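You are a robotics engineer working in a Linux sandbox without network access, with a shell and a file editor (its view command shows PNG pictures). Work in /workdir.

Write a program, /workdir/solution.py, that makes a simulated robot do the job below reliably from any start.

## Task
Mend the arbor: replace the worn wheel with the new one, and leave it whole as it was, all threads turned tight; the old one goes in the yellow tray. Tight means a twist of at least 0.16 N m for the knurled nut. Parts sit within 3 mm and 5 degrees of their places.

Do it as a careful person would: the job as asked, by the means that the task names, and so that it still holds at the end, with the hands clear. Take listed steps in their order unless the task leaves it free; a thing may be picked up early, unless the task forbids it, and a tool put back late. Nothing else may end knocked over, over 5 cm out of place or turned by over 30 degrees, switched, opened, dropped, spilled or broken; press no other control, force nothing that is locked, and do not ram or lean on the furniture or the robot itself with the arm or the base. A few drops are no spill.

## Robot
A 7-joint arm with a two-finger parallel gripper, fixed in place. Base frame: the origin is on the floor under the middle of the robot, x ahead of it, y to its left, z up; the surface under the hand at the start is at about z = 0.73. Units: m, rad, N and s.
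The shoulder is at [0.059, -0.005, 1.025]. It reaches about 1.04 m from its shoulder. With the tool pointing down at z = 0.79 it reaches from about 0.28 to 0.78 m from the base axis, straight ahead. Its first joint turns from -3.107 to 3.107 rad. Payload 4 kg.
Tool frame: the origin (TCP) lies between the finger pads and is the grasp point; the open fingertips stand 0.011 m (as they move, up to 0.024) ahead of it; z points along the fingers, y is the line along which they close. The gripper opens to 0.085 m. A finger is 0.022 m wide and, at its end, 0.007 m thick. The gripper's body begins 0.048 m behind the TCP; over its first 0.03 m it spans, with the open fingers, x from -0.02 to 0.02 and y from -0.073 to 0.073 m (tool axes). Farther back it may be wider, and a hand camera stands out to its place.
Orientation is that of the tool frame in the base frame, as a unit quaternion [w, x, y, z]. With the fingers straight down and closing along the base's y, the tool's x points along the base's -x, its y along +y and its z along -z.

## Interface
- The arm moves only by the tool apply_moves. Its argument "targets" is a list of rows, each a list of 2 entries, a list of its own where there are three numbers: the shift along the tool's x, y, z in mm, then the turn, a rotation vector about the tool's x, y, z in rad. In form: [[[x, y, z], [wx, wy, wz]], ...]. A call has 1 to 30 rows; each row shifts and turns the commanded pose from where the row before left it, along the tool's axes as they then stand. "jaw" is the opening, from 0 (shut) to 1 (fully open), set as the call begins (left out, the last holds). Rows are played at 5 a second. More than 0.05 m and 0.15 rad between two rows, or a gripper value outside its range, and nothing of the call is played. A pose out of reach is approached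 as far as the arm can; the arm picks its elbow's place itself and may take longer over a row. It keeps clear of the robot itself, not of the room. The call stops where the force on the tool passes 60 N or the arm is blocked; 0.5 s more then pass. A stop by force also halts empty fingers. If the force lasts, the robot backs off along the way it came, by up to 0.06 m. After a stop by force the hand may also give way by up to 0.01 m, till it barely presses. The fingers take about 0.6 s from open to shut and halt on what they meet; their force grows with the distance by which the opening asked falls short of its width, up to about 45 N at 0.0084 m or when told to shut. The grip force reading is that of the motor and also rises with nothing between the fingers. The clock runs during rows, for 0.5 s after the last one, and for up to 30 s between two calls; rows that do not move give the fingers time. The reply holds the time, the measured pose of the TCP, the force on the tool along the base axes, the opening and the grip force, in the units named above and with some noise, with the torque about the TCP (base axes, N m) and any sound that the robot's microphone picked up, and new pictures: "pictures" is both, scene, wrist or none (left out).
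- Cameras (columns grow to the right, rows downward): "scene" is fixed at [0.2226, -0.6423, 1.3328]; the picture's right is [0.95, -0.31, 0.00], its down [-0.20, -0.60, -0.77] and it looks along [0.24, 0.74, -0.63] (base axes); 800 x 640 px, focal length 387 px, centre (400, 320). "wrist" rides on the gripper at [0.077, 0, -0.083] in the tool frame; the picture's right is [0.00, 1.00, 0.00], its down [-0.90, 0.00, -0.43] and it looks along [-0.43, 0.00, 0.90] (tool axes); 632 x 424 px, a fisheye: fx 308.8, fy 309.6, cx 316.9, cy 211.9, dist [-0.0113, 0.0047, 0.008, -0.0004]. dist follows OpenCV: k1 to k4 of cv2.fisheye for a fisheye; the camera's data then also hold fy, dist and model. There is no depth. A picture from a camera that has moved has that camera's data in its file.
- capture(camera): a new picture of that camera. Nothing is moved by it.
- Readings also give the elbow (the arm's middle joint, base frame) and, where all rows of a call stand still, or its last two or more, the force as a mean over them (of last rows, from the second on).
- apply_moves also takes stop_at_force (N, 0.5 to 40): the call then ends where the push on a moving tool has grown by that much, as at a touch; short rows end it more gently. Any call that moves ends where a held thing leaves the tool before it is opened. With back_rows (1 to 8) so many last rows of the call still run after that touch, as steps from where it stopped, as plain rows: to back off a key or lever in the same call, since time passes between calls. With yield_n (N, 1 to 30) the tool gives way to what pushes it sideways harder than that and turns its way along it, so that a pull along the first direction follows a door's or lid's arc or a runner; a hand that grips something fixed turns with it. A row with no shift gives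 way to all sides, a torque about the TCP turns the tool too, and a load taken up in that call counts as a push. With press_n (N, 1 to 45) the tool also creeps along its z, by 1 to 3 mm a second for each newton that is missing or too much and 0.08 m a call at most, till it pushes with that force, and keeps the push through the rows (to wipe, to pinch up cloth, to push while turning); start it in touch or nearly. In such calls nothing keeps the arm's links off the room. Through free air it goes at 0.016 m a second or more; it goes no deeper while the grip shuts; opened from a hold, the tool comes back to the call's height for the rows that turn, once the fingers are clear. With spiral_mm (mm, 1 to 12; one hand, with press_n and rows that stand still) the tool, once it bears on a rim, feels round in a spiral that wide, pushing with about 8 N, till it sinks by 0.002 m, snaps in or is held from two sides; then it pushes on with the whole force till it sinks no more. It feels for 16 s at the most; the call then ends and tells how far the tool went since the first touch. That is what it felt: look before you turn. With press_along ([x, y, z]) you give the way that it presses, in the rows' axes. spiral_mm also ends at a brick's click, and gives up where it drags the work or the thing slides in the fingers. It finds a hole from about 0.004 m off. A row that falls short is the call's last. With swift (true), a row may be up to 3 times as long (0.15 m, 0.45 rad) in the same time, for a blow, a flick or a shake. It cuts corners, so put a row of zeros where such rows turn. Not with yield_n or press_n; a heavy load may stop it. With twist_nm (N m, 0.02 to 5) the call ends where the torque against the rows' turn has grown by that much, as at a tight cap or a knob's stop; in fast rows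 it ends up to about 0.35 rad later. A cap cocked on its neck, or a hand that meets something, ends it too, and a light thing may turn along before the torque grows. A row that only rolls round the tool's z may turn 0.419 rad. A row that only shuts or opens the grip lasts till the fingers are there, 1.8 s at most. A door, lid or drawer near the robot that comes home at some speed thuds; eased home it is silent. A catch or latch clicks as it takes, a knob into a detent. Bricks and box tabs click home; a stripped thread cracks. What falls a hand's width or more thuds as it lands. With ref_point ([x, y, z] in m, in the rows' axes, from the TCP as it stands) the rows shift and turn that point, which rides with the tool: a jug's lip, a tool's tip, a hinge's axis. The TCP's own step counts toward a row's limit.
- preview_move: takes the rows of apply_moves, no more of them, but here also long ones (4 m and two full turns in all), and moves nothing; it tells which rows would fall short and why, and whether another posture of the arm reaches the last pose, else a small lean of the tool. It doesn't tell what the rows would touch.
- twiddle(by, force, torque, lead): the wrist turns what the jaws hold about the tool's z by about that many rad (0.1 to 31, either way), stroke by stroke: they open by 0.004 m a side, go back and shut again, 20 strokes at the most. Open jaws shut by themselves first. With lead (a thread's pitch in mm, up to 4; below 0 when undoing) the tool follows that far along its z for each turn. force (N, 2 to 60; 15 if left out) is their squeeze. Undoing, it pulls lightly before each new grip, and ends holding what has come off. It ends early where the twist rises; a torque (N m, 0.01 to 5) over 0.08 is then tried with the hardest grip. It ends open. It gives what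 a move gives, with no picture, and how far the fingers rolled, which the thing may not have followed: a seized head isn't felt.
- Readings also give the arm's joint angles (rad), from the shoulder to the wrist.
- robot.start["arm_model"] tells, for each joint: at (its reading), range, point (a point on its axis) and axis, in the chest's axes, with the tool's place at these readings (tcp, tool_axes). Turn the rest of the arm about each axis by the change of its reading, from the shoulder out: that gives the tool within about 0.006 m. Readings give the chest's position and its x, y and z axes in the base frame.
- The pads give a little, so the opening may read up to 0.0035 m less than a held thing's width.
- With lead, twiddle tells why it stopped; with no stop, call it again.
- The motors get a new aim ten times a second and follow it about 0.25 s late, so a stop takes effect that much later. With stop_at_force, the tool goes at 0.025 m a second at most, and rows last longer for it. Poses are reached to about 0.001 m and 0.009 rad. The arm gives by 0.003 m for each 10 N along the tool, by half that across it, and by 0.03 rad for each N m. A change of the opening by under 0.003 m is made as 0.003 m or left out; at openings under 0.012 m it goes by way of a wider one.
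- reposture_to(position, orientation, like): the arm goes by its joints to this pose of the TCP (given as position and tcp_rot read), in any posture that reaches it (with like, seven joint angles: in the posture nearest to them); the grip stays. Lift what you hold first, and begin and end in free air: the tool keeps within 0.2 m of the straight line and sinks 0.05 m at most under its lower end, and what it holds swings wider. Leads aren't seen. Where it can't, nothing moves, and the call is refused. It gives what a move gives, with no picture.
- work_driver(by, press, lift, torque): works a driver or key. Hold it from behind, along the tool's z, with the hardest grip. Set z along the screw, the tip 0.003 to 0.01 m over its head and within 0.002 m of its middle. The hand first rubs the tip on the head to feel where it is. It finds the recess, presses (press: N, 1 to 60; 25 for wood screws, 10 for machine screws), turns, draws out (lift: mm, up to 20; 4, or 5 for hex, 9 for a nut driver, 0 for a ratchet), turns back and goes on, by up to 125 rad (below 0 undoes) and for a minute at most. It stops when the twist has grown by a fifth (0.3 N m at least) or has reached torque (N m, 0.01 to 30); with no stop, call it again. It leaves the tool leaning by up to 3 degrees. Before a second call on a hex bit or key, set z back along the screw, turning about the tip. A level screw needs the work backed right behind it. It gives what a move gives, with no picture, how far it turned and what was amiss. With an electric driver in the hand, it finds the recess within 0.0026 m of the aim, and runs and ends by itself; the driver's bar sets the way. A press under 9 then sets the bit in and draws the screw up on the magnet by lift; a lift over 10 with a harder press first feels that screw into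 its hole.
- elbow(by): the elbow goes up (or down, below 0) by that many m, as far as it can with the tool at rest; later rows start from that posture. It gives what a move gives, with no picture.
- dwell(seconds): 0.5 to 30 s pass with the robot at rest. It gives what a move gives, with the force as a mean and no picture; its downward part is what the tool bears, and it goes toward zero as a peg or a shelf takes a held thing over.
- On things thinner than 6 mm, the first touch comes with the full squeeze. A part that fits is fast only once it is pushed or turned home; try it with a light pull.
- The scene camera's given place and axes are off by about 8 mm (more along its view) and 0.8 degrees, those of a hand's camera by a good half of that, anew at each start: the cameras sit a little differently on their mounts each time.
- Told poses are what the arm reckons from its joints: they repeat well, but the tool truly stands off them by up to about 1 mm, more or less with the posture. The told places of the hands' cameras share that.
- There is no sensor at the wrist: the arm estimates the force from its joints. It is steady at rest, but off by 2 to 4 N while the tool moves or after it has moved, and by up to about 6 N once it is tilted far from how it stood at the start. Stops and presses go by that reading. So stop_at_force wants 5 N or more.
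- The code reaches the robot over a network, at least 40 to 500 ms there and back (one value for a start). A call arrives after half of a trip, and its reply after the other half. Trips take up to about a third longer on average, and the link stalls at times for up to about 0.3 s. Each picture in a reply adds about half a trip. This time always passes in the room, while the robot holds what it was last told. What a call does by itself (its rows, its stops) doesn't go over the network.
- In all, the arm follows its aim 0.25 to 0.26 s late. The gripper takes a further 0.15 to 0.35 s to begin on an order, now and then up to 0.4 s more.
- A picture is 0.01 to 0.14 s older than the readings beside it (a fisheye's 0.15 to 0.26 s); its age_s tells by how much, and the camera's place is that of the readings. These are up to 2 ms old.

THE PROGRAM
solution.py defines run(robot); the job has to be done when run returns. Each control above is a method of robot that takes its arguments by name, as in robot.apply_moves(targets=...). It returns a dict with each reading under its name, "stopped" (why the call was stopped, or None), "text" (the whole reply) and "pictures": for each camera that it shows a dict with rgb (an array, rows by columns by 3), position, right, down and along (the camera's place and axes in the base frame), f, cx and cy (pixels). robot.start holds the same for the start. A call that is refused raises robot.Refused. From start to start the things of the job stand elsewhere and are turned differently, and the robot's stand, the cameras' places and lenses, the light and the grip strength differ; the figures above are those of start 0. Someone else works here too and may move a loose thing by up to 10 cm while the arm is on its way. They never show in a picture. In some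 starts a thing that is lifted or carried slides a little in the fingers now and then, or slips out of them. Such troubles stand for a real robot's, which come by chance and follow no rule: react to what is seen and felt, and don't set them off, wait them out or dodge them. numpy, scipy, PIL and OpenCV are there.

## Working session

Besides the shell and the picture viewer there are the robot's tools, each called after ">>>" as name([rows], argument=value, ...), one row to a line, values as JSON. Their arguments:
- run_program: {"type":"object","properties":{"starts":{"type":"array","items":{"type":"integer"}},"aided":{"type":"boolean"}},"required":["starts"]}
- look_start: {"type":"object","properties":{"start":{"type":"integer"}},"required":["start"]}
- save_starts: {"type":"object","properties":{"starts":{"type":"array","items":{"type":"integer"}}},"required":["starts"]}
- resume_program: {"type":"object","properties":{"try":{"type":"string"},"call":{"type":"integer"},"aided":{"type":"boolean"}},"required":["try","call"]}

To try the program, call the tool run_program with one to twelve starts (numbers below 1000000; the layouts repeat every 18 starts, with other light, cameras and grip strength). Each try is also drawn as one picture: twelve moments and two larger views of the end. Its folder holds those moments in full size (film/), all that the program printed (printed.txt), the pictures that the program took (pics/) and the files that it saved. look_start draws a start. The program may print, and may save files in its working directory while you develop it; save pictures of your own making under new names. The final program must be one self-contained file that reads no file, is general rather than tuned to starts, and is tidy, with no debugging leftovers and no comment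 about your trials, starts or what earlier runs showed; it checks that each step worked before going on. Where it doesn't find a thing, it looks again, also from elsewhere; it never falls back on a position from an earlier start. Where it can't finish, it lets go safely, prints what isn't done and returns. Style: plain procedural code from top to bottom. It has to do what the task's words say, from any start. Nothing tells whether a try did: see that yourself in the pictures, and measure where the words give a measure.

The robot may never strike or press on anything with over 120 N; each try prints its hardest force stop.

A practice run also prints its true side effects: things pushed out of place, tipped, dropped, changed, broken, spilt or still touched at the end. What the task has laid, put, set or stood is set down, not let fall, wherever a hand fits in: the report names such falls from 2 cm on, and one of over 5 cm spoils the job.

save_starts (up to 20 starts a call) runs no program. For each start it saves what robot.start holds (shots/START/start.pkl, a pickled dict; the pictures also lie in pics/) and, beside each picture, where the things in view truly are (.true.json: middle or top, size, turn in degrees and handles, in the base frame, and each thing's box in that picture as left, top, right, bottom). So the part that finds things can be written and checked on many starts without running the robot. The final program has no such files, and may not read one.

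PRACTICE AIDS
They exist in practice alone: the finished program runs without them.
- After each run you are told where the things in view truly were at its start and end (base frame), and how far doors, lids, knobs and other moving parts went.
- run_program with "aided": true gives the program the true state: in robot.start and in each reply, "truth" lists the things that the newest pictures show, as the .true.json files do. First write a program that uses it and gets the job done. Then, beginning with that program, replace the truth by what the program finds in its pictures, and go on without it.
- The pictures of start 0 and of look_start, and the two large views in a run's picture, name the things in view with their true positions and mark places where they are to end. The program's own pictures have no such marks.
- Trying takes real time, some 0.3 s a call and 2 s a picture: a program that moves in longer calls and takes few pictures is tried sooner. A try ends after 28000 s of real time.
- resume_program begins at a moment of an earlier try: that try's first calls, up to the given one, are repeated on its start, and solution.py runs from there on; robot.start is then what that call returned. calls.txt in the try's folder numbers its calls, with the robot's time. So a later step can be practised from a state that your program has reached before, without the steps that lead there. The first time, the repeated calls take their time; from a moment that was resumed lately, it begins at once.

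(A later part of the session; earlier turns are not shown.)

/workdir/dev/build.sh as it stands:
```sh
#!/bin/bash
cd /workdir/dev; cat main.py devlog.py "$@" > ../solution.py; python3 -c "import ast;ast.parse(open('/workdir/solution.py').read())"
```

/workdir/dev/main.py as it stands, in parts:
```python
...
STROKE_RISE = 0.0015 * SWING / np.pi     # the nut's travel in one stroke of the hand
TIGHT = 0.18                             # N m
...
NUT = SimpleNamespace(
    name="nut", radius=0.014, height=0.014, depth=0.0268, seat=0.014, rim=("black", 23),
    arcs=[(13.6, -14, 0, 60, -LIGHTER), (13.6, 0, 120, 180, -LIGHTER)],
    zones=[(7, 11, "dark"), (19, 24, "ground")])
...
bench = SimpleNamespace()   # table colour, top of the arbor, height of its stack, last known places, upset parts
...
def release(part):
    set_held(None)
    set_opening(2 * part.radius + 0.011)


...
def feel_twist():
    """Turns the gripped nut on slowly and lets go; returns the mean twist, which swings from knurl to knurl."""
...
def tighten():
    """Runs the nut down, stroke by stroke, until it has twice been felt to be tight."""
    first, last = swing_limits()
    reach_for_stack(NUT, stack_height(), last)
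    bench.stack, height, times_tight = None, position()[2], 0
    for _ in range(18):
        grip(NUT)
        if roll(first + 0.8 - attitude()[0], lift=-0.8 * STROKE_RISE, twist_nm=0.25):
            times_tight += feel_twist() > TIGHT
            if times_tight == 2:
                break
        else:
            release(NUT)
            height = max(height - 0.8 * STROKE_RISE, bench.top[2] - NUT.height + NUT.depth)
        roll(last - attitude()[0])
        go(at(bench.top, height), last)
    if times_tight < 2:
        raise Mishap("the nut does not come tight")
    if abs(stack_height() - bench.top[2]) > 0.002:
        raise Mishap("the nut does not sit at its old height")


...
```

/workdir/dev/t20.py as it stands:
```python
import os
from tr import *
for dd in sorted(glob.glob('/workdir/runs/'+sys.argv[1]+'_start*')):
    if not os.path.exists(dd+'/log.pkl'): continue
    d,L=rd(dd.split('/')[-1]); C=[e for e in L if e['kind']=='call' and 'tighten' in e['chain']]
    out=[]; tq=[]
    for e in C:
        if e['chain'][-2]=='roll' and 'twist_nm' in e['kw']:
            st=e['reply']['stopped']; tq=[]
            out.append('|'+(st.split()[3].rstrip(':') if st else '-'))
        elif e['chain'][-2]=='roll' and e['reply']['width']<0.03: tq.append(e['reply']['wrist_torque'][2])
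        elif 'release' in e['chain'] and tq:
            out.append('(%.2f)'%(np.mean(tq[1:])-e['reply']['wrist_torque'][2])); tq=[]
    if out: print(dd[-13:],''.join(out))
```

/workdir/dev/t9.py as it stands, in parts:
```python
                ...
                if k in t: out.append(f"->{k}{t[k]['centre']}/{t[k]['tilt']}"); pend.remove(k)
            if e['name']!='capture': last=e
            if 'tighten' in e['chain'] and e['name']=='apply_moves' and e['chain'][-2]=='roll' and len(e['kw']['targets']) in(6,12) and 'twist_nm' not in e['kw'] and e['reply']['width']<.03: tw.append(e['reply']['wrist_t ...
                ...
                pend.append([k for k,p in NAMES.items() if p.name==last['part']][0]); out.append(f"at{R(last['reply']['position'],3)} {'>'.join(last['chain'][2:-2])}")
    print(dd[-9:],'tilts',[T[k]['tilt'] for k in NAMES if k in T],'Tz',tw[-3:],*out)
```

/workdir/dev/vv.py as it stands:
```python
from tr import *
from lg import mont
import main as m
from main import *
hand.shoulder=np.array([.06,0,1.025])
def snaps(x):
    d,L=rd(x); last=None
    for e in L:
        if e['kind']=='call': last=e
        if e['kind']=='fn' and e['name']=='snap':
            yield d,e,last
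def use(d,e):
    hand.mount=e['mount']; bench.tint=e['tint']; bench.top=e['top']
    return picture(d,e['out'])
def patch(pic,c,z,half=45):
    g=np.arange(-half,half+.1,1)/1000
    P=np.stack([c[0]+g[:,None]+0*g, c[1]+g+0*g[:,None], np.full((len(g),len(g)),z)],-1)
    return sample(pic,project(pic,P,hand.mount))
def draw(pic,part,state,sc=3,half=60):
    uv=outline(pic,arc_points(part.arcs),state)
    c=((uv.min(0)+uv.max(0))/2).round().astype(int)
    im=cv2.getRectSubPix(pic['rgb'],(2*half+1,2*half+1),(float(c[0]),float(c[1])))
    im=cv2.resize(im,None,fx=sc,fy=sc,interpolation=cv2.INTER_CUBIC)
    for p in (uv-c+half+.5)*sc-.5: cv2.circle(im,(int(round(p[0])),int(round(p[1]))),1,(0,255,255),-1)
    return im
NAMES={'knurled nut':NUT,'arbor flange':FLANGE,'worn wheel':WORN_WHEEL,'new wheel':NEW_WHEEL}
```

>>> run_program(starts=[4121,4122,4123,4124,4125,4126,4127,4128,4129,4130,4131,4132], aided=true)

```text
start 4121: the program ran to its end; ended at 606 s after 307 calls; force stops 0; side effects: none; picture: runs/040_start4121/film.png
truly, at the start (base frame, m): arbor middle [0.646, 0.081, 0.796], turned -84.0 degrees; new wheel middle [0.515, 0.216, 0.746], turned 37.0 degrees; arbor flange middle [0.646, 0.081, 0.844], turned -84.0 degrees; knurled nut middle [0.646, 0.081, 0.857], turned -84.0 degrees; worn wheel middle [0.646, 0.081, 0.83], turned -84.0 degrees; tray top [0.574, -0.197, 0.734], turned -71.0 degrees; wheel board middle [0.595, 0.285, 0.74], turned -90.0 degrees
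truly, at the end (base frame, m): arbor middle [0.646, 0.081, 0.796], turned -84.0 degrees; new wheel middle [0.646, 0.081, 0.83], turned 133.0 degrees; arbor flange middle [0.646, 0.082, 0.844], turned 17.0 degrees; knurled nut middle [0.646, 0.081, 0.857], turned -118.0 degrees; worn wheel middle [0.575, -0.197, 0.742], turned -73.0 degrees; tray top [0.574, -0.197, 0.734], turned -71.0 degrees; yellow tray middle [0.574, -0.197, 0.745], turned -71.0 degrees
Done: the new wheel is on, the nut is tight and the worn wheel is in the tray.

start 4122: the program ran to its end; ended at 618 s after 319 calls; force stops 0; side effects: none; picture: runs/040_start4122/film.png
truly, at the start (base frame, m): arbor middle [0.569, 0.021, 0.796], turned -80.0 degrees; arbor flange middle [0.569, 0.021, 0.816], turned -80.0 degrees; new wheel middle [0.49, 0.233, 0.747], turned -4.0 degrees; arbor flange middle [0.569, 0.021, 0.844], turned -80.0 degrees; knurled nut middle [0.569, 0.021, 0.857], turned -80.0 degrees; worn wheel middle [0.569, 0.021, 0.83], turned -80.0 degrees; tray top [0.51, -0.231, 0.734], turned -98.0 degrees; yellow tray middle [0.51, -0.231, 0.745], turned -98.0 degrees
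truly, at the end (base frame, m): arbor middle [0.569, 0.021, 0.796], turned -80.0 degrees; new wheel middle [0.569, 0.021, 0.83], turned 91.0 degrees; arbor flange middle [0.569, 0.021, 0.844], turned 22.0 degrees; knurled nut middle [0.569, 0.021, 0.857], turned -102.0 degrees; worn wheel middle [0.511, -0.232, 0.742], turned -90.0 degrees; tray top [0.51, -0.231, 0.734], turned -98.0 degrees; yellow tray middle [0.51, -0.231, 0.745], turned -98.0 degrees
Done: the new wheel is on, the nut is tight and the worn wheel is in the tray.

start 4123: the program ran to its end; ended at 677 s after 342 calls; force stops 0; side effects: none; picture: runs/040_start4123/film.png
truly, at the start (base frame, m): arbor middle [0.754, -0.11, 0.796], turned -150.0 degrees; new wheel middle [0.68, 0.043, 0.747], turned 128.0 degrees; arbor flange middle [0.754, -0.11, 0.844], turned -150.0 degrees; knurled nut middle [0.754, -0.11, 0.857], turned -150.0 degrees; worn wheel middle [0.754, -0.11, 0.83], turned -150.0 degrees; tray top [0.709, -0.343, 0.734], turned -90.0 degrees
truly, at the end (base frame, m): arbor middle [0.754, -0.11, 0.796], turned -150.0 degrees; new wheel middle [0.754, -0.11, 0.83], turned 155.0 degrees; arbor flange middle [0.754, -0.11, 0.844], turned -98.0 degrees; knurled nut middle [0.754, -0.11, 0.857], turned -172.0 degrees; worn wheel middle [0.71, -0.343, 0.742], turned -140.0 degrees; tray top [0.709, -0.343, 0.734], turned -90.0 degrees; yellow tray middle [0.709, -0.343, 0.745], turned -90.0 degrees
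Trying again: the flange slipped out of the fingers.
Trying again: the new wheel slipped out of the fingers.
Trying again: the nut slipped out of the fingers.
Done: the new wheel is on, the nut is tight and the worn wheel is in the tray.

start 4124: the program ran to its end; ended at 642 s after 325 calls; force stops 0; side effects: none; picture: runs/040_start4124/film.png
truly, at the start (base frame, m): arbor middle [0.699, -0.155, 0.796], turned -115.0 degrees; new wheel middle [0.526, 0.139, 0.747], turned -26.0 degrees; arbor flange middle [0.699, -0.155, 0.844], turned -115.0 degrees; knurled nut middle [0.699, -0.155, 0.857], turned -115.0 degrees; worn wheel middle [0.699, -0.155, 0.83], turned -115.0 degrees; tray top [0.584, -0.398, 0.734], turned -71.0 degrees; yellow tray middle [0.584, -0.398, 0.745], turned -71.0 degrees
truly, at the end (base frame, m): arbor middle [0.699, -0.155, 0.796], turned -115.0 degrees; new wheel middle [0.7, -0.155, 0.83], turned 33.0 degrees; arbor flange middle [0.7, -0.155, 0.844], turned -19.0 degrees; knurled nut middle [0.699, -0.155, 0.857], turned -122.0 degrees; worn wheel middle [0.584, -0.398, 0.742], turned -86.0 degrees; tray top [0.584, -0.398, 0.734], turned -71.0 degrees; yellow tray middle [0.584, -0.398, 0.745], turned -71.0 degrees
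Done: the new wheel is on, the nut is tight and the worn wheel is in the tray.

start 4125: the program ran to its end; ended at 626 s after 287 calls; force stops 0; side effects: none; picture: runs/040_start4125/film.png
truly, at the start (base frame, m): arbor middle [0.63, 0.034, 0.796], turned -57.0 degrees; new wheel middle [0.576, 0.208, 0.747], turned -44.0 degrees; arbor flange middle [0.63, 0.034, 0.844], turned -57.0 degrees; knurled nut middle [0.63, 0.034, 0.857], turned -57.0 degrees; worn wheel middle [0.63, 0.034, 0.83], turned -57.0 degrees; tray top [0.498, -0.195, 0.734], turned -85.0 degrees; wheel board middle [0.534, 0.234, 0.74], turned -88.0 degrees; yellow tray middle [0.498, -0.195, 0.745], turned -85.0 degrees
truly, at the end (base frame, m): arbor middle [0.629, 0.034, 0.796], turned -58.0 degrees; new wheel middle [0.629, 0.034, 0.83], turned 11.0 degrees; arbor flange middle [0.629, 0.034, 0.844], turned 44.0 degrees; knurled nut middle [0.629, 0.034, 0.857], turned -71.0 degrees; worn wheel middle [0.5, -0.195, 0.742], turned -56.0 degrees; tray top [0.499, -0.195, 0.734], turned -85.0 degrees; yellow tray middle [0.499, -0.195, 0.745], turned -85.0 degrees
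Done: the new wheel is on, the nut is tight and the worn wheel is in the tray.

start 4126: the program ran to its end; ended at 572 s after 290 calls; force stops 0; side effects: none; picture: runs/040_start4126/film.png
truly, at the start (base frame, m): arbor middle [0.675, -0.137, 0.796], turned -61.0 degrees; arbor flange middle [0.675, -0.137, 0.816], turned -61.0 degrees; new wheel middle [0.778, 0.06, 0.746], turned -127.0 degrees; arbor flange middle [0.675, -0.137, 0.844], turned -61.0 degrees; knurled nut middle [0.675, -0.137, 0.857], turned -61.0 degrees; worn wheel middle [0.675, -0.137, 0.83], turned -61.0 degrees; tray top [0.7, -0.359, 0.734], turned -93.0 degrees; wheel board middle [0.695, 0.073, 0.74], turned -82.0 degrees
truly, at the end (base frame, m): arbor middle [0.675, -0.137, 0.796], turned -61.0 degrees; new wheel middle [0.675, -0.137, 0.83], turned -88.0 degrees; arbor flange middle [0.675, -0.138, 0.844], turned 40.0 degrees; knurled nut middle [0.675, -0.137, 0.857], turned -87.0 degrees; worn wheel middle [0.7, -0.36, 0.742], turned -50.0 degrees; tray top [0.7, -0.359, 0.734], turned -93.0 degrees; yellow tray middle [0.7, -0.359, 0.745], turned -93.0 degrees
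Done: the new wheel is on, the nut is tight and the worn wheel is in the tray.

start 4127: the program ran to its end; ended at 603 s after 286 calls; force stops 0; side effects: none; picture: runs/040_start4127/film.png
truly, at the start (base frame, m): arbor middle [0.666, 0.065, 0.796], turned -104.0 degrees; new wheel middle [0.55, 0.191, 0.747], turned -97.0 degrees; arbor flange middle [0.666, 0.065, 0.844], turned -104.0 degrees; knurled nut middle [0.666, 0.065, 0.857], turned -104.0 degrees; worn wheel middle [0.666, 0.065, 0.83], turned -104.0 degrees; tray top [0.62, -0.144, 0.734], turned -103.0 degrees; wheel board middle [0.606, 0.268, 0.74], turned -100.0 degrees; black plug middle [0.655, 0.529, 0.737], turned 90.0 degrees
truly, at the end (base frame, m): arbor middle [0.666, 0.064, 0.796], turned -104.0 degrees; new wheel middle [0.666, 0.065, 0.83], turned -22.0 degrees; arbor flange middle [0.666, 0.064, 0.844], turned -4.0 degrees; knurled nut middle [0.666, 0.064, 0.857], turned -129.0 degrees; worn wheel middle [0.62, -0.144, 0.742], turned -119.0 degrees; tray top [0.62, -0.144, 0.734], turned -103.0 degrees; yellow tray middle [0.62, -0.144, 0.745], turned -103.0 degrees
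Done: the new wheel is on, the nut is tight and the worn wheel is in the tray.

start 4128: the program ran to its end; ended at 716 s after 356 calls; force stops 0; side effects: none; picture: runs/040_start4128/film.png
truly, at the start (base frame, m): arbor middle [0.672, -0.092, 0.796], turned -136.0 degrees; new wheel middle [0.745, 0.061, 0.747], turned 90.0 degrees; arbor flange middle [0.672, -0.092, 0.844], turned -136.0 degrees; knurled nut middle [0.672, -0.092, 0.857], turned -136.0 degrees; worn wheel middle [0.672, -0.092, 0.83], turned -136.0 degrees; tray top [0.659, -0.346, 0.734], turned -74.0 degrees; wheel board middle [0.692, 0.141, 0.74], turned -60.0 degrees
truly, at the end (base frame, m): arbor middle [0.672, -0.092, 0.796], turned -136.0 degrees; new wheel middle [0.672, -0.092, 0.83], turned 166.0 degrees; arbor flange middle [0.672, -0.092, 0.844], turned -34.0 degrees; knurled nut middle [0.672, -0.092, 0.857], turned -144.0 degrees; worn wheel middle [0.658, -0.346, 0.742], turned -112.0 degrees; tray top [0.659, -0.346, 0.734], turned -74.0 degrees; yellow tray middle [0.659, -0.346, 0.745], turned -74.0 degrees
Trying again: the flange slipped out of the fingers.
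Trying again: the flange slipped out of the fingers.
Done: the new wheel is on, the nut is tight and the worn wheel is in the tray.

start 4129: the program ran to its end; ended at 620 s after 310 calls; force stops 0; side effects: none; picture: runs/040_start4129/film.png
truly, at the start (base frame, m): arbor middle [0.633, -0.15, 0.796], turned -95.0 degrees; new wheel middle [0.588, 0.052, 0.747], turned -20.0 degrees; arbor flange middle [0.633, -0.15, 0.844], turned -95.0 degrees; knurled nut middle [0.633, -0.15, 0.857], turned -95.0 degrees; worn wheel middle [0.633, -0.15, 0.83], turned -95.0 degrees; tray top [0.546, -0.33, 0.734], turned -91.0 degrees; yellow tray middle [0.546, -0.33, 0.745], turned -91.0 degrees
truly, at the end (base frame, m): arbor middle [0.633, -0.15, 0.796], turned -95.0 degrees; new wheel middle [0.633, -0.15, 0.83], turned 61.0 degrees; arbor flange middle [0.633, -0.15, 0.844], turned 4.0 degrees; knurled nut middle [0.633, -0.15, 0.857], turned -120.0 degrees; worn wheel middle [0.547, -0.329, 0.742], turned -76.0 degrees; tray top [0.547, -0.331, 0.734], turned -91.0 degrees; yellow tray middle [0.547, -0.331, 0.745], turned -91.0 degrees
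Trying again: the new wheel slipped out of the fingers.
Done: the new wheel is on, the nut is tight and the worn wheel is in the tray.

start 4130: the program ran to its end; ended at 655 s after 300 calls; force stops 0; side effects: none; picture: runs/040_start4130/film.png
truly, at the start (base frame, m): arbor middle [0.541, -0.136, 0.796], turned -77.0 degrees; new wheel middle [0.492, 0.004, 0.747], turned 6.0 degrees; arbor flange middle [0.541, -0.136, 0.844], turned -77.0 degrees; knurled nut middle [0.541, -0.136, 0.857], turned -77.0 degrees; worn wheel middle [0.541, -0.136, 0.83], turned -77.0 degrees; tray top [0.547, -0.339, 0.734], turned -90.0 degrees; yellow tray middle [0.547, -0.339, 0.745], turned -90.0 degrees
truly, at the end (base frame, m): arbor middle [0.541, -0.136, 0.796], turned -77.0 degrees; new wheel middle [0.541, -0.136, 0.83], turned 61.0 degrees; arbor flange middle [0.541, -0.136, 0.844], turned 24.0 degrees; knurled nut middle [0.541, -0.136, 0.857], turned -90.0 degrees; worn wheel middle [0.548, -0.338, 0.742], turned -61.0 degrees; tray top [0.548, -0.34, 0.734], turned -90.0 degrees; yellow tray middle [0.548, -0.34, 0.745], turned -90.0 degrees; end stop middle [0.775, -0.145, 0.752], turned -103.0 degrees
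Done: the new wheel is on, the nut is tight and the worn wheel is in the tray.

start 4131: the program ran to its end; ended at 666 s after 295 calls; force stops 0; side effects: none; picture: runs/040_start4131/film.png
truly, at the start (base frame, m): arbor middle [0.765, -0.058, 0.796], turned -43.0 degrees; new wheel middle [0.7, 0.226, 0.747], turned 178.0 degrees; arbor flange middle [0.765, -0.058, 0.844], turned -43.0 degrees; knurled nut middle [0.765, -0.058, 0.857], turned -43.0 degrees; worn wheel middle [0.765, -0.058, 0.83], turned -43.0 degrees; tray top [0.676, -0.287, 0.734], turned -72.0 degrees; yellow tray middle [0.676, -0.287, 0.745], turned -72.0 degrees
truly, at the end (base frame, m): arbor middle [0.765, -0.058, 0.796], turned -43.0 degrees; new wheel middle [0.765, -0.058, 0.83], turned -116.0 degrees; arbor flange middle [0.765, -0.058, 0.844], turned 60.0 degrees; knurled nut middle [0.765, -0.058, 0.857], turned -53.0 degrees; worn wheel middle [0.676, -0.285, 0.742], turned -20.0 degrees; tray top [0.676, -0.287, 0.734], turned -72.0 degrees; yellow tray middle [0.676, -0.287, 0.745], turned -72.0 degrees
Trying again: the flange is not where it was seen.
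Done: the new wheel is on, the nut is tight and the worn wheel is in the tray.

start 4132: the program ran to its end; ended at 668 s after 288 calls; force stops 0; side effects: none; picture: runs/040_start4132/film.png
truly, at the start (base frame, m): arbor middle [0.729, 0.103, 0.796], turned -88.0 degrees; new wheel middle [0.528, 0.225, 0.747], turned -116.0 degrees; arbor flange middle [0.729, 0.103, 0.844], turned -88.0 degrees; knurled nut middle [0.729, 0.103, 0.857], turned -88.0 degrees; worn wheel middle [0.729, 0.103, 0.83], turned -88.0 degrees; tray top [0.623, -0.146, 0.734], turned -123.0 degrees; yellow tray middle [0.623, -0.146, 0.745], turned -123.0 degrees; wheel board middle [0.595, 0.285, 0.74], turned -90.0 degrees
truly, at the end (base frame, m): arbor middle [0.729, 0.103, 0.796], turned -88.0 degrees; new wheel middle [0.729, 0.103, 0.83], turned -43.0 degrees; arbor flange middle [0.729, 0.103, 0.844], turned 11.0 degrees; knurled nut middle [0.729, 0.103, 0.857], turned -95.0 degrees; worn wheel middle [0.623, -0.146, 0.742], turned -130.0 degrees; tray top [0.623, -0.147, 0.734], turned -123.0 degrees; yellow tray middle [0.623, -0.147, 0.745], turned -123.0 degrees
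Done: the new wheel is on, the nut is tight and the worn wheel is in the tray.
```

```bash
cd /workdir/dev; python3 t20.py 040; python3 t9.py 040
```

```text
040_start4121 |6(0.02)|2(0.12)|-|-|-|-|-|3(0.10)|-|-|3(0.32)|2(0.33)
040_start4122 |-|2(0.06)|-|5(-0.25)|-|-|-|-|-|8(0.17)|2(0.38)|1(0.36)
040_start4123 |-|-|11(-0.03)|7(0.19)|-|-|4(-0.03)|-|11(0.06)|5(0.32)
040_start4124 |-|-|-|3(-0.04)|3(0.14)|2(0.05)|-|10(0.13)|-|10(-0.04)|9(0.12)|1(0.37)|2(0.43)
040_start4125 |-|-|-|-|-|-|-|-|6(0.33)|1(0.28)
040_start4126 |-|-|-|-|-|-|-|-|6(0.25)|1(0.29)
040_start4127 |-|-|-|-|-|-|-|-|5(0.40)|2(0.27)
040_start4128 |9(0.12)|-|7(-0.04)|2(0.01)|12(-0.04)|12(0.10)|-|5(-0.10)|-|10(0.35)|1(0.48)
040_start4129 |-|-|-|3(0.05)|-|-|-|-|12(0.29)|1(0.24)
040_start4130 |-|-|-|-|-|-|-|-|6(0.14)|2(0.33)|2(0.32)
040_start4131 |-|-|-|-|-|-|-|-|6(0.31)|1(0.28)
040_start4132 |-|-|-|-|-|-|-|-|4(0.31)|1(0.34)
start4121 tilts [0, 0, 0, 0] Tz [0.26, 0.33, 0.44]
start4122 tilts [0, 0, 0, 0] Tz [0.75, 0.36, 0.1]Traceback (most recent call last):
  File "/workdir/dev/t9.py", line 15, in <module>
    pend.append([k for k,p in NAMES.items() if p.name==last['part']][0]); out.append(f"at{R(last['reply']['position'],3)} {'>'.join(last['chain'][2:-2])}")
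                ~~~~~~~~~~~~~~~~~~~~~~~~~~~~~~~~~~~~~~~~~~~~~~~~~~~~^^^
IndexError: list index out of range
```

```bash
cd /workdir/dev && python3 - <<'E'
s=open('main.py').read()
a='''            times_tight += feel_twist() > TIGHT
            if times_tight == 2:
                break
        else:
            release(NUT)
            height = max(height - 0.8 * STROKE_RISE, bench.top[2] - NUT.height + NUT.depth)
'''
b='''            times_tight = times_tight + 1 if feel_twist() > TIGHT else 0
            if times_tight == 2:
                break
        else:
            release(NUT)
            height, times_tight = max(height - 0.8 * STROKE_RISE, bench.top[2] - NUT.height + NUT.depth), 0
'''
assert a in s; s=s.replace(a,b)
s=s.replace('until it has twice been felt to be tight.','until it has felt tight twice in a row.')
open('main.py','w').write(s)
t=open('t9.py').read().replace("if e['name']!='capture': last=e","if e['name']!='capture' and e['part']: last=e").replace("'Tz',tw[-3:],","")
open('t9.py','w').write(t)
E
awk 'length>120' main.py; ./build.sh; python3 t9.py 040; python3 tr.py 040_start4131 150 175 | cut -c1-200
```

```text
start4121 tilts [0, 0, 0, 0]
start4122 tilts [0, 0, 0, 0]
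start4123 tilts [0, 0, 0, 0] [97 the flange slipped out of the fingers] at[0.676, -0.142, 0.902] retry>take_off>park>set_down>travel>go ->arbor flange[0.614, -0.105, 0.736]/0 [140 the new wheel slipped out of the fingers] at[0.68, 0.042, 0.808] retry>put_on>pick_up>go ->new wheel[0.679, 0.035, 0.745]/18 [220 the nut slipped out of the fingers] at[0.592, -0.084, 0.802] retry>put_on>pick_up>go ->knurled nut[0.592, -0.094, 0.737]/0
start4124 tilts [0, 0, 0, 0]
start4125 tilts [0, 0, 0, 0]
start4126 tilts [0, 0, 0, 0]
start4127 tilts [0, 0, 0, 0]
start4128 tilts [0, 0, 0, 0] [169 the flange slipped out of the fingers] at[0.524, -0.152, 0.801] retry>put_on>pick_up>go ->arbor flange[0.526, -0.15, 0.736]/0 [190 the flange slipped out of the fingers] at[0.525, -0.15, 0.801] retry>put_on>pick_up>go ->arbor flange[0.523, -0.155, 0.736]/0
start4129 tilts [0, 0, 0, 0] [144 the new wheel slipped out of the fingers] at[0.588, 0.053, 0.9] retry>put_on>slide_on>travel>rise>go ->new wheel[0.587, 0.053, 0.747]/0
start4130 tilts [0, 0, 0, 0]
start4131 tilts [0, 0, 0, 0] [163 the flange is not where it was seen]
start4132 tilts [0, 0, 0, 0]
150 356s run>put_on>slide_on>release>set_opening x1 {'jaw': 0.741} p[0.7648, -0.0579, 0.8458] F[-0.0, -1.0, 3.0] Tz0.11 w0.0636 
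151 358s run>put_on>is_on_spindle>stack_height>rise>go x3  p[0.7656, -0.0574, 0.9008] F[1.0, -2.0, -1.0] Tz0.01 w0.0636 
152 359s >put_on>is_on_spindle>stack_height>set_opening x1 {'jaw': 0.212} p[0.7654, -0.0577, 0.9007] F[1.0, -2.0, -1.0] Tz0.01 w0.0185 
153 360s un>put_on>is_on_spindle>stack_height>travel>go x2  p[0.7644, -0.0568, 0.9003] F[1.0, -2.0, -0.0] Tz-0.06 w0.0185 
154 364s run>put_on>is_on_spindle>stack_height>lower>go x21 {'stop_at_force': 7} p[0.7644, -0.0573, 0.8621] F[-1.0, -2.0, 0.0] Tz0.12 w0.0185 stopped in row 16: the force on the tool changed by as muc
155 366s run>put_on>is_on_spindle>stack_height>lower>go x9 {'stop_at_force': 7} p[0.7646, -0.0572, 0.8621] F[-0.0, -2.0, -0.0] Tz0.06 w0.0185 stopped in row 4: the force on the tool changed by as much
156 367s run>put_on>is_on_spindle>stack_height>go x2  p[0.7648, -0.057, 0.8653] F[0.0, -1.0, -1.0] Tz-0.05 w0.0185 
   stack_height 0.8379
   stack_height 0.8379
   put_on None
   stack_height 0.8379
157 368s run>put_on>pick_up>search>look>rise>go x3  p[0.764, -0.0571, 0.9002] F[-0.0, -2.0, 2.0] Tz-0.08 w0.0185 
158 370s run>put_on>pick_up>search>look>set_opening x1 {'jaw': 1.0} p[0.7643, -0.0575, 0.8998] F[-0.0, -2.0, 2.0] Tz0.03 w0.0853 
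159 374s run>put_on>pick_up>search>look>travel>go x14  p[0.5764, -0.1163, 0.9311] F[1.0, 0.0, 0.0] Tz-0.05 w0.0853 
160 SNAP run>put_on>pick_up>search>look>snap new wh[0.765, -0.058, 0.83]/0 arbor [0.62, -0.126, 0.736]/0 knurle[0.605, -0.045, 0.737]/0 worn w[0.676, -0.285, 0.742]/0
   fit flange n1 [0.6206, -0.1249, 0.7457, -0.0006, -0.0028] q1.00
   spot_part [ 0.62  -0.125]
   fit flange n1 [0.6206, -0.1249, 0.7457, -0.0006, -0.0028] q1.00
   plan_grip [array([ 0.62063499, -0.12488675,  0.75870971]), np.float64(-0.2195965436316754), np.float64(0.0)]
161 376s run>put_on>pick_up>travel>go x3  p[0.6205, -0.1245, 0.9003] F[1.0, -1.0, 2.0] Tz-0.04 w0.0853 
162 378s run>put_on>pick_up>travel>go x4  p[0.621, -0.1246, 0.8133] F[-1.0, 1.0, -0.0] Tz0.04 w0.0853 
163 SNAP run>put_on>pick_up>snap new wh[0.765, -0.058, 0.83]/0 arbor [0.598, -0.173, 0.736]/0 knurle[0.605, -0.045, 0.737]/0 worn w[0.676, -0.285, 0.742]/0
   fit flange n2 [0.6206, -0.1249, 0.7455, -0.0006, -0.0025] q0.00
   !! put_on: the flange is not where it was seen
   stack_height 0.8379
164 380s run>put_on>pick_up>search>look>travel>rise>go x4  p[0.6204, -0.125, 0.9018] F[2.0, -2.0, -1.0] Tz-0.04 w0.0853 
165 381s run>put_on>pick_up>search>look>travel>go x3  p[0.5768, -0.1152, 0.9301] F[-0.0, 0.0, -1.0] Tz-0.04 w0.0853 
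166 SNAP run>put_on>pick_up>search>look>snap new wh[0.765, -0.058, 0.83]/0 arbor [0.598, -0.173, 0.736]/0 knurle[0.605, -0.045, 0.737]/0 worn w[0.676, -0.285, 0.742]/0
   fit flange n1 [0.5979, -0.1709, 0.7449, -0.0003, -0.0005] q1.00
   spot_part [ 0.598 -0.171]
167 383s run>put_on>pick_up>search>look>travel>go x3  p[0.5559, -0.1576, 0.9313] F[0.0, 1.0, 1.0] Tz-0.11 w0.0853 
168 SNAP run>put_on>pick_up>search>look>snap new wh[0.765, -0.058, 0.83]/0 arbor [0.598, -0.173, 0.736]/0 knurle[0.605, -0.045, 0.737]/0 worn w[0.676, -0.285, 0.742]/0
   fit flange n1 [0.598, -0.1717, 0.7456, -0.0004, -0.0038] q1.00
   spot_part [ 0.598 -0.172]
   fit flange n1 [0.598, -0.1717, 0.7456, -0.0004, -0.0038] q1.00
   plan_grip [array([ 0.59797801, -0.17171919,  0.75864589]), np.float64(-0.30941655683484925), np.float64(3.0814879110195774e-33)]
169 386s run>put_on>pick_up>travel>go x3  p[0.5976, -0.1715, 0.9005] F[-1.0, 0.0, 2.0] Tz-0.01 w0.0853 
170 387s run>put_on>pick_up>travel>go x4  p[0.5984, -0.1711, 0.8132] F[-1.0, -2.0, 1.0] Tz0.07 w0.0853 
171 SNAP run>put_on>pick_up>snap new wh[0.765, -0.058, 0.83]/0 arbor [0.598, -0.173, 0.736]/0 knurle[0.605, -0.045, 0.737]/0 worn w[0.676, -0.285, 0.742]/0
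   fit flange n2 [0.5979, -0.1716, 0.7423, 0.0, -0.0012] q1.00
   plan_grip [array([ 0.59787225, -0.17160658,  0.75532942]), np.float64(-0.3092835776241987), np.float64(0.0)]
172 389s run>put_on>pick_up>close_in>set_opening x1 {'jaw': 0.541} p[0.5985, -0.1711, 0.8135] F[-1.0, -2.0, 1.0] Tz0.05 w0.0464 
173 391s run>put_on>pick_up>close_in>go x2  p[0.5982, -0.1721, 0.8003] F[1.0, -1.0, 2.0] Tz0.06 w0.0464 
174 394s run>put_on>pick_up>close_in>go x13 {'stop_at_force': 7} p[0.5977, -0.1718, 0.7555] F[2.0, -2.0, 1.0] Tz0.09 w0.0464 
175 396s run>put_on>pick_up>close_in>grip>set_opening x1 {'jaw': 0.0} p[0.5978, -0.1719, 0.7558] F[2.0, -2.0, 2.0] Tz0.1 w0.034 
```

>>> run_program(starts=[4133,4134,4135,4136,4137,4138,4139,4140,4141,4142,4143,4144], aided=true)

```text
start 4133: the program ran to its end; ended at 564 s after 285 calls; force stops 0; side effects: none; picture: runs/041_start4133/film.png
truly, at the start (base frame, m): arbor middle [0.545, -0.018, 0.796], turned -31.0 degrees; new wheel middle [0.537, 0.206, 0.747], turned -143.0 degrees; arbor flange middle [0.545, -0.018, 0.844], turned -31.0 degrees; knurled nut middle [0.545, -0.018, 0.857], turned -31.0 degrees; worn wheel middle [0.545, -0.018, 0.83], turned -31.0 degrees; tray top [0.622, -0.252, 0.734], turned -93.0 degrees; yellow tray middle [0.622, -0.252, 0.745], turned -93.0 degrees
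truly, at the end (base frame, m): arbor middle [0.544, -0.018, 0.796], turned -31.0 degrees; new wheel middle [0.544, -0.018, 0.83], turned -85.0 degrees; arbor flange middle [0.544, -0.018, 0.844], turned 72.0 degrees; knurled nut middle [0.544, -0.018, 0.857], turned -50.0 degrees; worn wheel middle [0.622, -0.252, 0.742], turned -31.0 degrees; tray top [0.622, -0.252, 0.734], turned -93.0 degrees; yellow tray middle [0.622, -0.252, 0.745], turned -93.0 degrees; end stop middle [0.825, -0.045, 0.752], turned -103.0 degrees
Done: the new wheel is on, the nut is tight and the worn wheel is in the tray.

start 4134: the program ran to its end; ended at 647 s after 302 calls; force stops 0; side effects: none; picture: runs/041_start4134/film.png
truly, at the start (base frame, m): arbor middle [0.489, -0.005, 0.796], turned -109.0 degrees; new wheel middle [0.564, 0.207, 0.747], turned 133.0 degrees; arbor flange middle [0.489, -0.005, 0.844], turned -109.0 degrees; knurled nut middle [0.489, -0.005, 0.857], turned -109.0 degrees; worn wheel middle [0.489, -0.005, 0.83], turned -109.0 degrees; tray top [0.605, -0.225, 0.734], turned -92.0 degrees; yellow tray middle [0.605, -0.225, 0.745], turned -92.0 degrees; end stop middle [0.825, 0.005, 0.752], turned -103.0 degrees; wheel board middle [0.611, 0.261, 0.74], turned -88.0 degrees
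truly, at the end (base frame, m): arbor middle [0.489, -0.005, 0.796], turned -109.0 degrees; new wheel middle [0.489, -0.005, 0.83], turned -162.0 degrees; arbor flange middle [0.489, -0.005, 0.844], turned -47.0 degrees; knurled nut middle [0.489, -0.005, 0.857], turned 88.0 degrees; worn wheel middle [0.606, -0.225, 0.742], turned -111.0 degrees; tray top [0.606, -0.225, 0.734], turned -92.0 degrees; yellow tray middle [0.606, -0.225, 0.745], turned -92.0 degrees
Done: the new wheel is on, the nut is tight and the worn wheel is in the tray.

start 4135: the program ran to its end; ended at 581 s after 285 calls; force stops 0; side effects: none; picture: runs/041_start4135/film.png
truly, at the start (base frame, m): arbor middle [0.74, 0.005, 0.796], turned -47.0 degrees; new wheel middle [0.66, 0.232, 0.747], turned -159.0 degrees; arbor flange middle [0.74, 0.005, 0.844], turned -47.0 degrees; knurled nut middle [0.74, 0.005, 0.857], turned -47.0 degrees; worn wheel middle [0.74, 0.005, 0.83], turned -47.0 degrees; tray top [0.753, -0.187, 0.734], turned -123.0 degrees
truly, at the end (base frame, m): arbor middle [0.74, 0.005, 0.796], turned -47.0 degrees; new wheel middle [0.74, 0.005, 0.83], turned -66.0 degrees; arbor flange middle [0.74, 0.005, 0.844], turned 52.0 degrees; knurled nut middle [0.74, 0.005, 0.857], turned -78.0 degrees; worn wheel middle [0.753, -0.186, 0.742], turned -79.0 degrees; tray top [0.753, -0.187, 0.734], turned -123.0 degrees; yellow tray middle [0.753, -0.187, 0.745], turned -123.0 degrees
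Done: the new wheel is on, the nut is tight and the worn wheel is in the tray.

start 4136: the program ran to its end; ended at 606 s after 289 calls; force stops 0; side effects: none; picture: runs/041_start4136/film.png
truly, at the start (base frame, m): arbor middle [0.543, -0.043, 0.796], turned -94.0 degrees; new wheel middle [0.524, 0.208, 0.747], turned 133.0 degrees; arbor flange middle [0.543, -0.043, 0.844], turned -94.0 degrees; knurled nut middle [0.543, -0.043, 0.857], turned -94.0 degrees; worn wheel middle [0.543, -0.043, 0.83], turned -94.0 degrees; tray top [0.624, -0.217, 0.734], turned -68.0 degrees; wheel board middle [0.563, 0.184, 0.74], turned -99.0 degrees
truly, at the end (base frame, m): arbor middle [0.543, -0.043, 0.796], turned -94.0 degrees; new wheel middle [0.544, -0.043, 0.83], turned -165.0 degrees; arbor flange middle [0.543, -0.043, 0.844], turned 8.0 degrees; knurled nut middle [0.543, -0.043, 0.857], turned -109.0 degrees; worn wheel middle [0.624, -0.216, 0.742], turned -67.0 degrees; tray top [0.624, -0.217, 0.734], turned -68.0 degrees; yellow tray middle [0.624, -0.217, 0.745], turned -68.0 degrees
Done: the new wheel is on, the nut is tight and the worn wheel is in the tray.

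start 4137: the program ran to its end; ended at 583 s after 290 calls; force stops 0; side effects: none; picture: runs/041_start4137/film.png
truly, at the start (base frame, m): arbor middle [0.651, -0.042, 0.796], turned -119.0 degrees; new wheel middle [0.517, 0.225, 0.747], turned -57.0 degrees; arbor flange middle [0.651, -0.042, 0.844], turned -119.0 degrees; knurled nut middle [0.651, -0.042, 0.857], turned -119.0 degrees; worn wheel middle [0.651, -0.042, 0.83], turned -119.0 degrees; tray top [0.53, -0.293, 0.734], turned -64.0 degrees; wheel board middle [0.557, 0.201, 0.74], turned -123.0 degrees
truly, at the end (base frame, m): arbor middle [0.65, -0.042, 0.796], turned -119.0 degrees; new wheel middle [0.65, -0.042, 0.83], turned 2.0 degrees; arbor flange middle [0.65, -0.042, 0.844], turned -19.0 degrees; knurled nut middle [0.65, -0.042, 0.857], turned -139.0 degrees; worn wheel middle [0.53, -0.292, 0.742], turned -89.0 degrees; tray top [0.53, -0.293, 0.734], turned -64.0 degrees; yellow tray middle [0.53, -0.293, 0.745], turned -64.0 degrees
Done: the new wheel is on, the nut is tight and the worn wheel is in the tray.

start 4138: the program ran to its end; ended at 711 s after 294 calls; force stops 0; side effects: none; picture: runs/041_start4138/film.png
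truly, at the start (base frame, m): arbor middle [0.715, -0.103, 0.796], turned -48.0 degrees; new wheel middle [0.683, 0.043, 0.747], turned 158.0 degrees; arbor flange middle [0.715, -0.103, 0.844], turned -48.0 degrees; knurled nut middle [0.715, -0.103, 0.857], turned -48.0 degrees; worn wheel middle [0.715, -0.103, 0.83], turned -48.0 degrees; tray top [0.707, -0.281, 0.734], turned -81.0 degrees
truly, at the end (base frame, m): arbor middle [0.715, -0.103, 0.796], turned -48.0 degrees; new wheel middle [0.715, -0.103, 0.83], turned -121.0 degrees; arbor flange middle [0.715, -0.103, 0.844], turned 48.0 degrees; knurled nut middle [0.715, -0.103, 0.857], turned -80.0 degrees; worn wheel middle [0.708, -0.279, 0.742], turned -31.0 degrees; tray top [0.707, -0.281, 0.734], turned -81.0 degrees; yellow tray middle [0.707, -0.281, 0.745], turned -81.0 degrees
Done: the new wheel is on, the nut is tight and the worn wheel is in the tray.

start 4139: the program ran to its end; ended at 642 s after 308 calls; force stops 0; side effects: none; picture: runs/041_start4139/film.png
truly, at the start (base frame, m): arbor middle [0.646, 0.081, 0.796], turned -84.0 degrees; new wheel middle [0.515, 0.216, 0.746], turned 37.0 degrees; arbor flange middle [0.646, 0.081, 0.844], turned -84.0 degrees; knurled nut middle [0.646, 0.081, 0.857], turned -84.0 degrees; worn wheel middle [0.646, 0.081, 0.83], turned -84.0 degrees; tray top [0.574, -0.197, 0.734], turned -71.0 degrees; yellow tray middle [0.574, -0.197, 0.745], turned -71.0 degrees
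truly, at the end (base frame, m): arbor middle [0.646, 0.081, 0.796], turned -84.0 degrees; new wheel middle [0.646, 0.081, 0.83], turned 132.0 degrees; arbor flange middle [0.646, 0.082, 0.844], turned 16.0 degrees; knurled nut middle [0.646, 0.081, 0.857], turned -128.0 degrees; worn wheel middle [0.575, -0.197, 0.742], turned -73.0 degrees; tray top [0.575, -0.197, 0.734], turned -71.0 degrees; yellow tray middle [0.575, -0.197, 0.745], turned -71.0 degrees
Done: the new wheel is on, the nut is tight and the worn wheel is in the tray.

start 4140: the program ran to its end; ended at 638 s after 308 calls; force stops 0; side effects: none; picture: runs/041_start4140/film.png
truly, at the start (base frame, m): arbor middle [0.569, 0.021, 0.796], turned -80.0 degrees; new wheel middle [0.49, 0.233, 0.747], turned -4.0 degrees; arbor flange middle [0.569, 0.021, 0.844], turned -80.0 degrees; knurled nut middle [0.569, 0.021, 0.857], turned -80.0 degrees; worn wheel middle [0.569, 0.021, 0.83], turned -80.0 degrees; tray top [0.51, -0.231, 0.734], turned -98.0 degrees; yellow tray middle [0.51, -0.231, 0.745], turned -98.0 degrees
truly, at the end (base frame, m): arbor middle [0.569, 0.021, 0.796], turned -80.0 degrees; new wheel middle [0.569, 0.021, 0.83], turned 91.0 degrees; arbor flange middle [0.569, 0.021, 0.844], turned -3.0 degrees; knurled nut middle [0.569, 0.021, 0.857], turned -112.0 degrees; worn wheel middle [0.509, -0.23, 0.742], turned -86.0 degrees; tray top [0.51, -0.231, 0.734], turned -98.0 degrees; yellow tray middle [0.51, -0.231, 0.745], turned -98.0 degrees
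Done: the new wheel is on, the nut is tight and the worn wheel is in the tray.

start 4141: the program ran to its end; ended at 678 s after 327 calls; force stops 0; side effects: none; picture: runs/041_start4141/film.png
truly, at the start (base frame, m): arbor middle [0.754, -0.11, 0.796], turned -150.0 degrees; new wheel middle [0.68, 0.043, 0.747], turned 128.0 degrees; arbor flange middle [0.754, -0.11, 0.844], turned -150.0 degrees; knurled nut middle [0.754, -0.11, 0.857], turned -150.0 degrees; worn wheel middle [0.754, -0.11, 0.83], turned -150.0 degrees; tray top [0.709, -0.343, 0.734], turned -90.0 degrees
truly, at the end (base frame, m): arbor middle [0.754, -0.11, 0.796], turned -150.0 degrees; new wheel middle [0.754, -0.11, 0.83], turned -156.0 degrees; arbor flange middle [0.754, -0.109, 0.844], turned -50.0 degrees; knurled nut middle [0.754, -0.11, 0.857], turned -174.0 degrees; worn wheel middle [0.709, -0.343, 0.742], turned -138.0 degrees; tray top [0.71, -0.343, 0.734], turned -90.0 degrees; yellow tray middle [0.71, -0.343, 0.745], turned -90.0 degrees
Trying again: the flange slipped out of the fingers.
Trying again: the flange slipped out of the fingers.
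Done: the new wheel is on, the nut is tight and the worn wheel is in the tray.

start 4142: the program ran to its end; ended at 592 s after 285 calls; force stops 0; side effects: none; picture: runs/041_start4142/film.png
truly, at the start (base frame, m): arbor middle [0.699, -0.155, 0.796], turned -115.0 degrees; new wheel middle [0.526, 0.139, 0.747], turned -26.0 degrees; arbor flange middle [0.699, -0.155, 0.844], turned -115.0 degrees; knurled nut middle [0.699, -0.155, 0.857], turned -115.0 degrees; worn wheel middle [0.699, -0.155, 0.83], turned -115.0 degrees; tray top [0.584, -0.398, 0.734], turned -71.0 degrees; yellow tray middle [0.584, -0.398, 0.745], turned -71.0 degrees
truly, at the end (base frame, m): arbor middle [0.699, -0.155, 0.796], turned -115.0 degrees; new wheel middle [0.699, -0.154, 0.83], turned 33.0 degrees; arbor flange middle [0.699, -0.155, 0.844], turned -16.0 degrees; knurled nut middle [0.699, -0.155, 0.857], turned -121.0 degrees; worn wheel middle [0.584, -0.395, 0.742], turned -83.0 degrees; tray top [0.584, -0.398, 0.734], turned -71.0 degrees; yellow tray middle [0.584, -0.398, 0.745], turned -71.0 degrees
Done: the new wheel is on, the nut is tight and the worn wheel is in the tray.

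start 4143: the program ran to its end; ended at 596 s after 304 calls; force stops 0; side effects: none; picture: runs/041_start4143/film.png
truly, at the start (base frame, m): arbor middle [0.63, 0.034, 0.796], turned -57.0 degrees; new wheel middle [0.576, 0.208, 0.747], turned -44.0 degrees; arbor flange middle [0.63, 0.034, 0.844], turned -57.0 degrees; knurled nut middle [0.63, 0.034, 0.857], turned -57.0 degrees; worn wheel middle [0.63, 0.034, 0.83], turned -57.0 degrees; tray top [0.498, -0.195, 0.734], turned -85.0 degrees; wheel board middle [0.534, 0.234, 0.74], turned -88.0 degrees; black plug middle [0.605, 0.479, 0.737], turned 90.0 degrees; black plug middle [0.605, 0.515, 0.737], turned 90.0 degrees
truly, at the end (base frame, m): arbor middle [0.63, 0.034, 0.796], turned -57.0 degrees; new wheel middle [0.63, 0.034, 0.83], turned 11.0 degrees; arbor flange middle [0.629, 0.034, 0.844], turned 45.0 degrees; knurled nut middle [0.63, 0.034, 0.857], turned -58.0 degrees; worn wheel middle [0.499, -0.194, 0.742], turned -56.0 degrees; tray top [0.498, -0.195, 0.734], turned -85.0 degrees; yellow tray middle [0.498, -0.195, 0.745], turned -85.0 degrees
Trying again: the nut is not where it was seen.
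Done: the new wheel is on, the nut is tight and the worn wheel is in the tray.

start 4144: the program ran to its end; ended at 626 s after 294 calls; force stops 0; side effects: none; picture: runs/041_start4144/film.png
truly, at the start (base frame, m): arbor middle [0.675, -0.137, 0.796], turned -61.0 degrees; new wheel middle [0.778, 0.06, 0.746], turned -127.0 degrees; arbor flange middle [0.675, -0.137, 0.844], turned -61.0 degrees; knurled nut middle [0.675, -0.137, 0.857], turned -61.0 degrees; worn wheel middle [0.675, -0.137, 0.83], turned -61.0 degrees; tray top [0.7, -0.359, 0.734], turned -93.0 degrees; wheel board middle [0.695, 0.073, 0.74], turned -82.0 degrees
truly, at the end (base frame, m): arbor middle [0.675, -0.137, 0.796], turned -61.0 degrees; new wheel middle [0.674, -0.137, 0.83], turned -98.0 degrees; arbor flange middle [0.674, -0.137, 0.844], turned 38.0 degrees; knurled nut middle [0.675, -0.137, 0.857], turned -90.0 degrees; worn wheel middle [0.7, -0.358, 0.742], turned -51.0 degrees; tray top [0.701, -0.359, 0.734], turned -93.0 degrees; yellow tray middle [0.701, -0.359, 0.745], turned -93.0 degrees
Trying again: the new wheel is not where it was seen.
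Done: the new wheel is on, the nut is tight and the worn wheel is in the tray.
```

```bash
cd /workdir/dev; python3 t20.py 041; python3 t9.py 041
```

```text
041_start4133 |-|-|-|-|-|-|-|-|7(0.30)|1(0.29)
041_start4134 |-|-|-|-|-|-|-|-|5(0.23)|2(0.37)
041_start4135 |-|-|-|-|-|-|-|-|6(0.29)|1(0.34)
041_start4136 |-|-|-|-|-|-|-|-|7(0.40)|2(0.37)
041_start4137 |-|6(-0.10)|-|-|-|-|-|-|11(0.33)|1(0.42)
041_start4138 |-|-|-|-|10(0.11)|-|8(-0.07)|-|10(0.20)|2(0.25)
041_start4139 |-|-|-|-|-|-|-|-|7(0.29)|2(0.17)|2(0.24)|2(0.41)
041_start4140 |-|-|-|-|-|-|-|-|4(0.09)|2(0.35)|1(0.23)
041_start4141 |-|-|-|-|-|-|-|-|5(0.30)|1(0.30)
041_start4142 |-|-|-|-|-|-|-|-|6(0.36)|1(0.25)
041_start4143 |-|-|-|-|2(0.02)|-|-|-|-|3(0.36)|1(0.36)
041_start4144 |-|-|-|-|-|-|-|-|7(0.25)|1(0.33)
start4133 tilts [0, 0, 0, 0]
start4134 tilts [0, 0, 0, 0]
start4135 tilts [0, 0, 0, 0]
start4136 tilts [0, 0, 0, 0]
start4137 tilts [0, 0, 0, 0]
start4138 tilts [0, 0, 0, 0]
start4139 tilts [0, 0, 0, 0]
start4140 tilts [0, 0, 0, 0]
start4141 tilts [0, 0, 0, 0] [95 the flange slipped out of the fingers] at[0.754, -0.108, 0.896] retry>take_off>lift_off>go ->arbor flange[0.754, -0.11, 0.844]/0 [188 the flange slipped out of the fingers] at[0.581, -0.163, 0.8] retry>put_on>pick_up>go ->arbor flange[0.583, -0.164, 0.736]/0
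start4142 tilts [0, 0, 0, 0]
start4143 tilts [0, 0, 0, 0] [190 the nut is not where it was seen]
start4144 tilts [0, 0, 0, 0] [134 the new wheel is not where it was seen]
```

```bash
cd /workdir/dev && cp main.py main_v6.py && cp main.py ../solution.py && python3 - <<'E'
import ast,re
s=open('/workdir/solution.py').read(); t=ast.parse(s)
names=[n.name for n in t.body if isinstance(n,(ast.FunctionDef,ast.ClassDef))]+[x.id for n in t.body if isinstance(n,ast.Assign) for x in n.targets if isinstance(x,ast.Name)]
print('unused',[n for n in names if len(re.findall(r'\b'+n+r'\b',s))<2])
print([w for w in ('open(','truth','pickle','DEV','debug','trial','start 0','sleep') if w in s], len(s.splitlines()), max(map(len,s.splitlines())))
E
ls /workdir/runs | grep -c start5[0-9][0-9][0-9]$
```

```text
unused ['run']
[] 986 118
0
```

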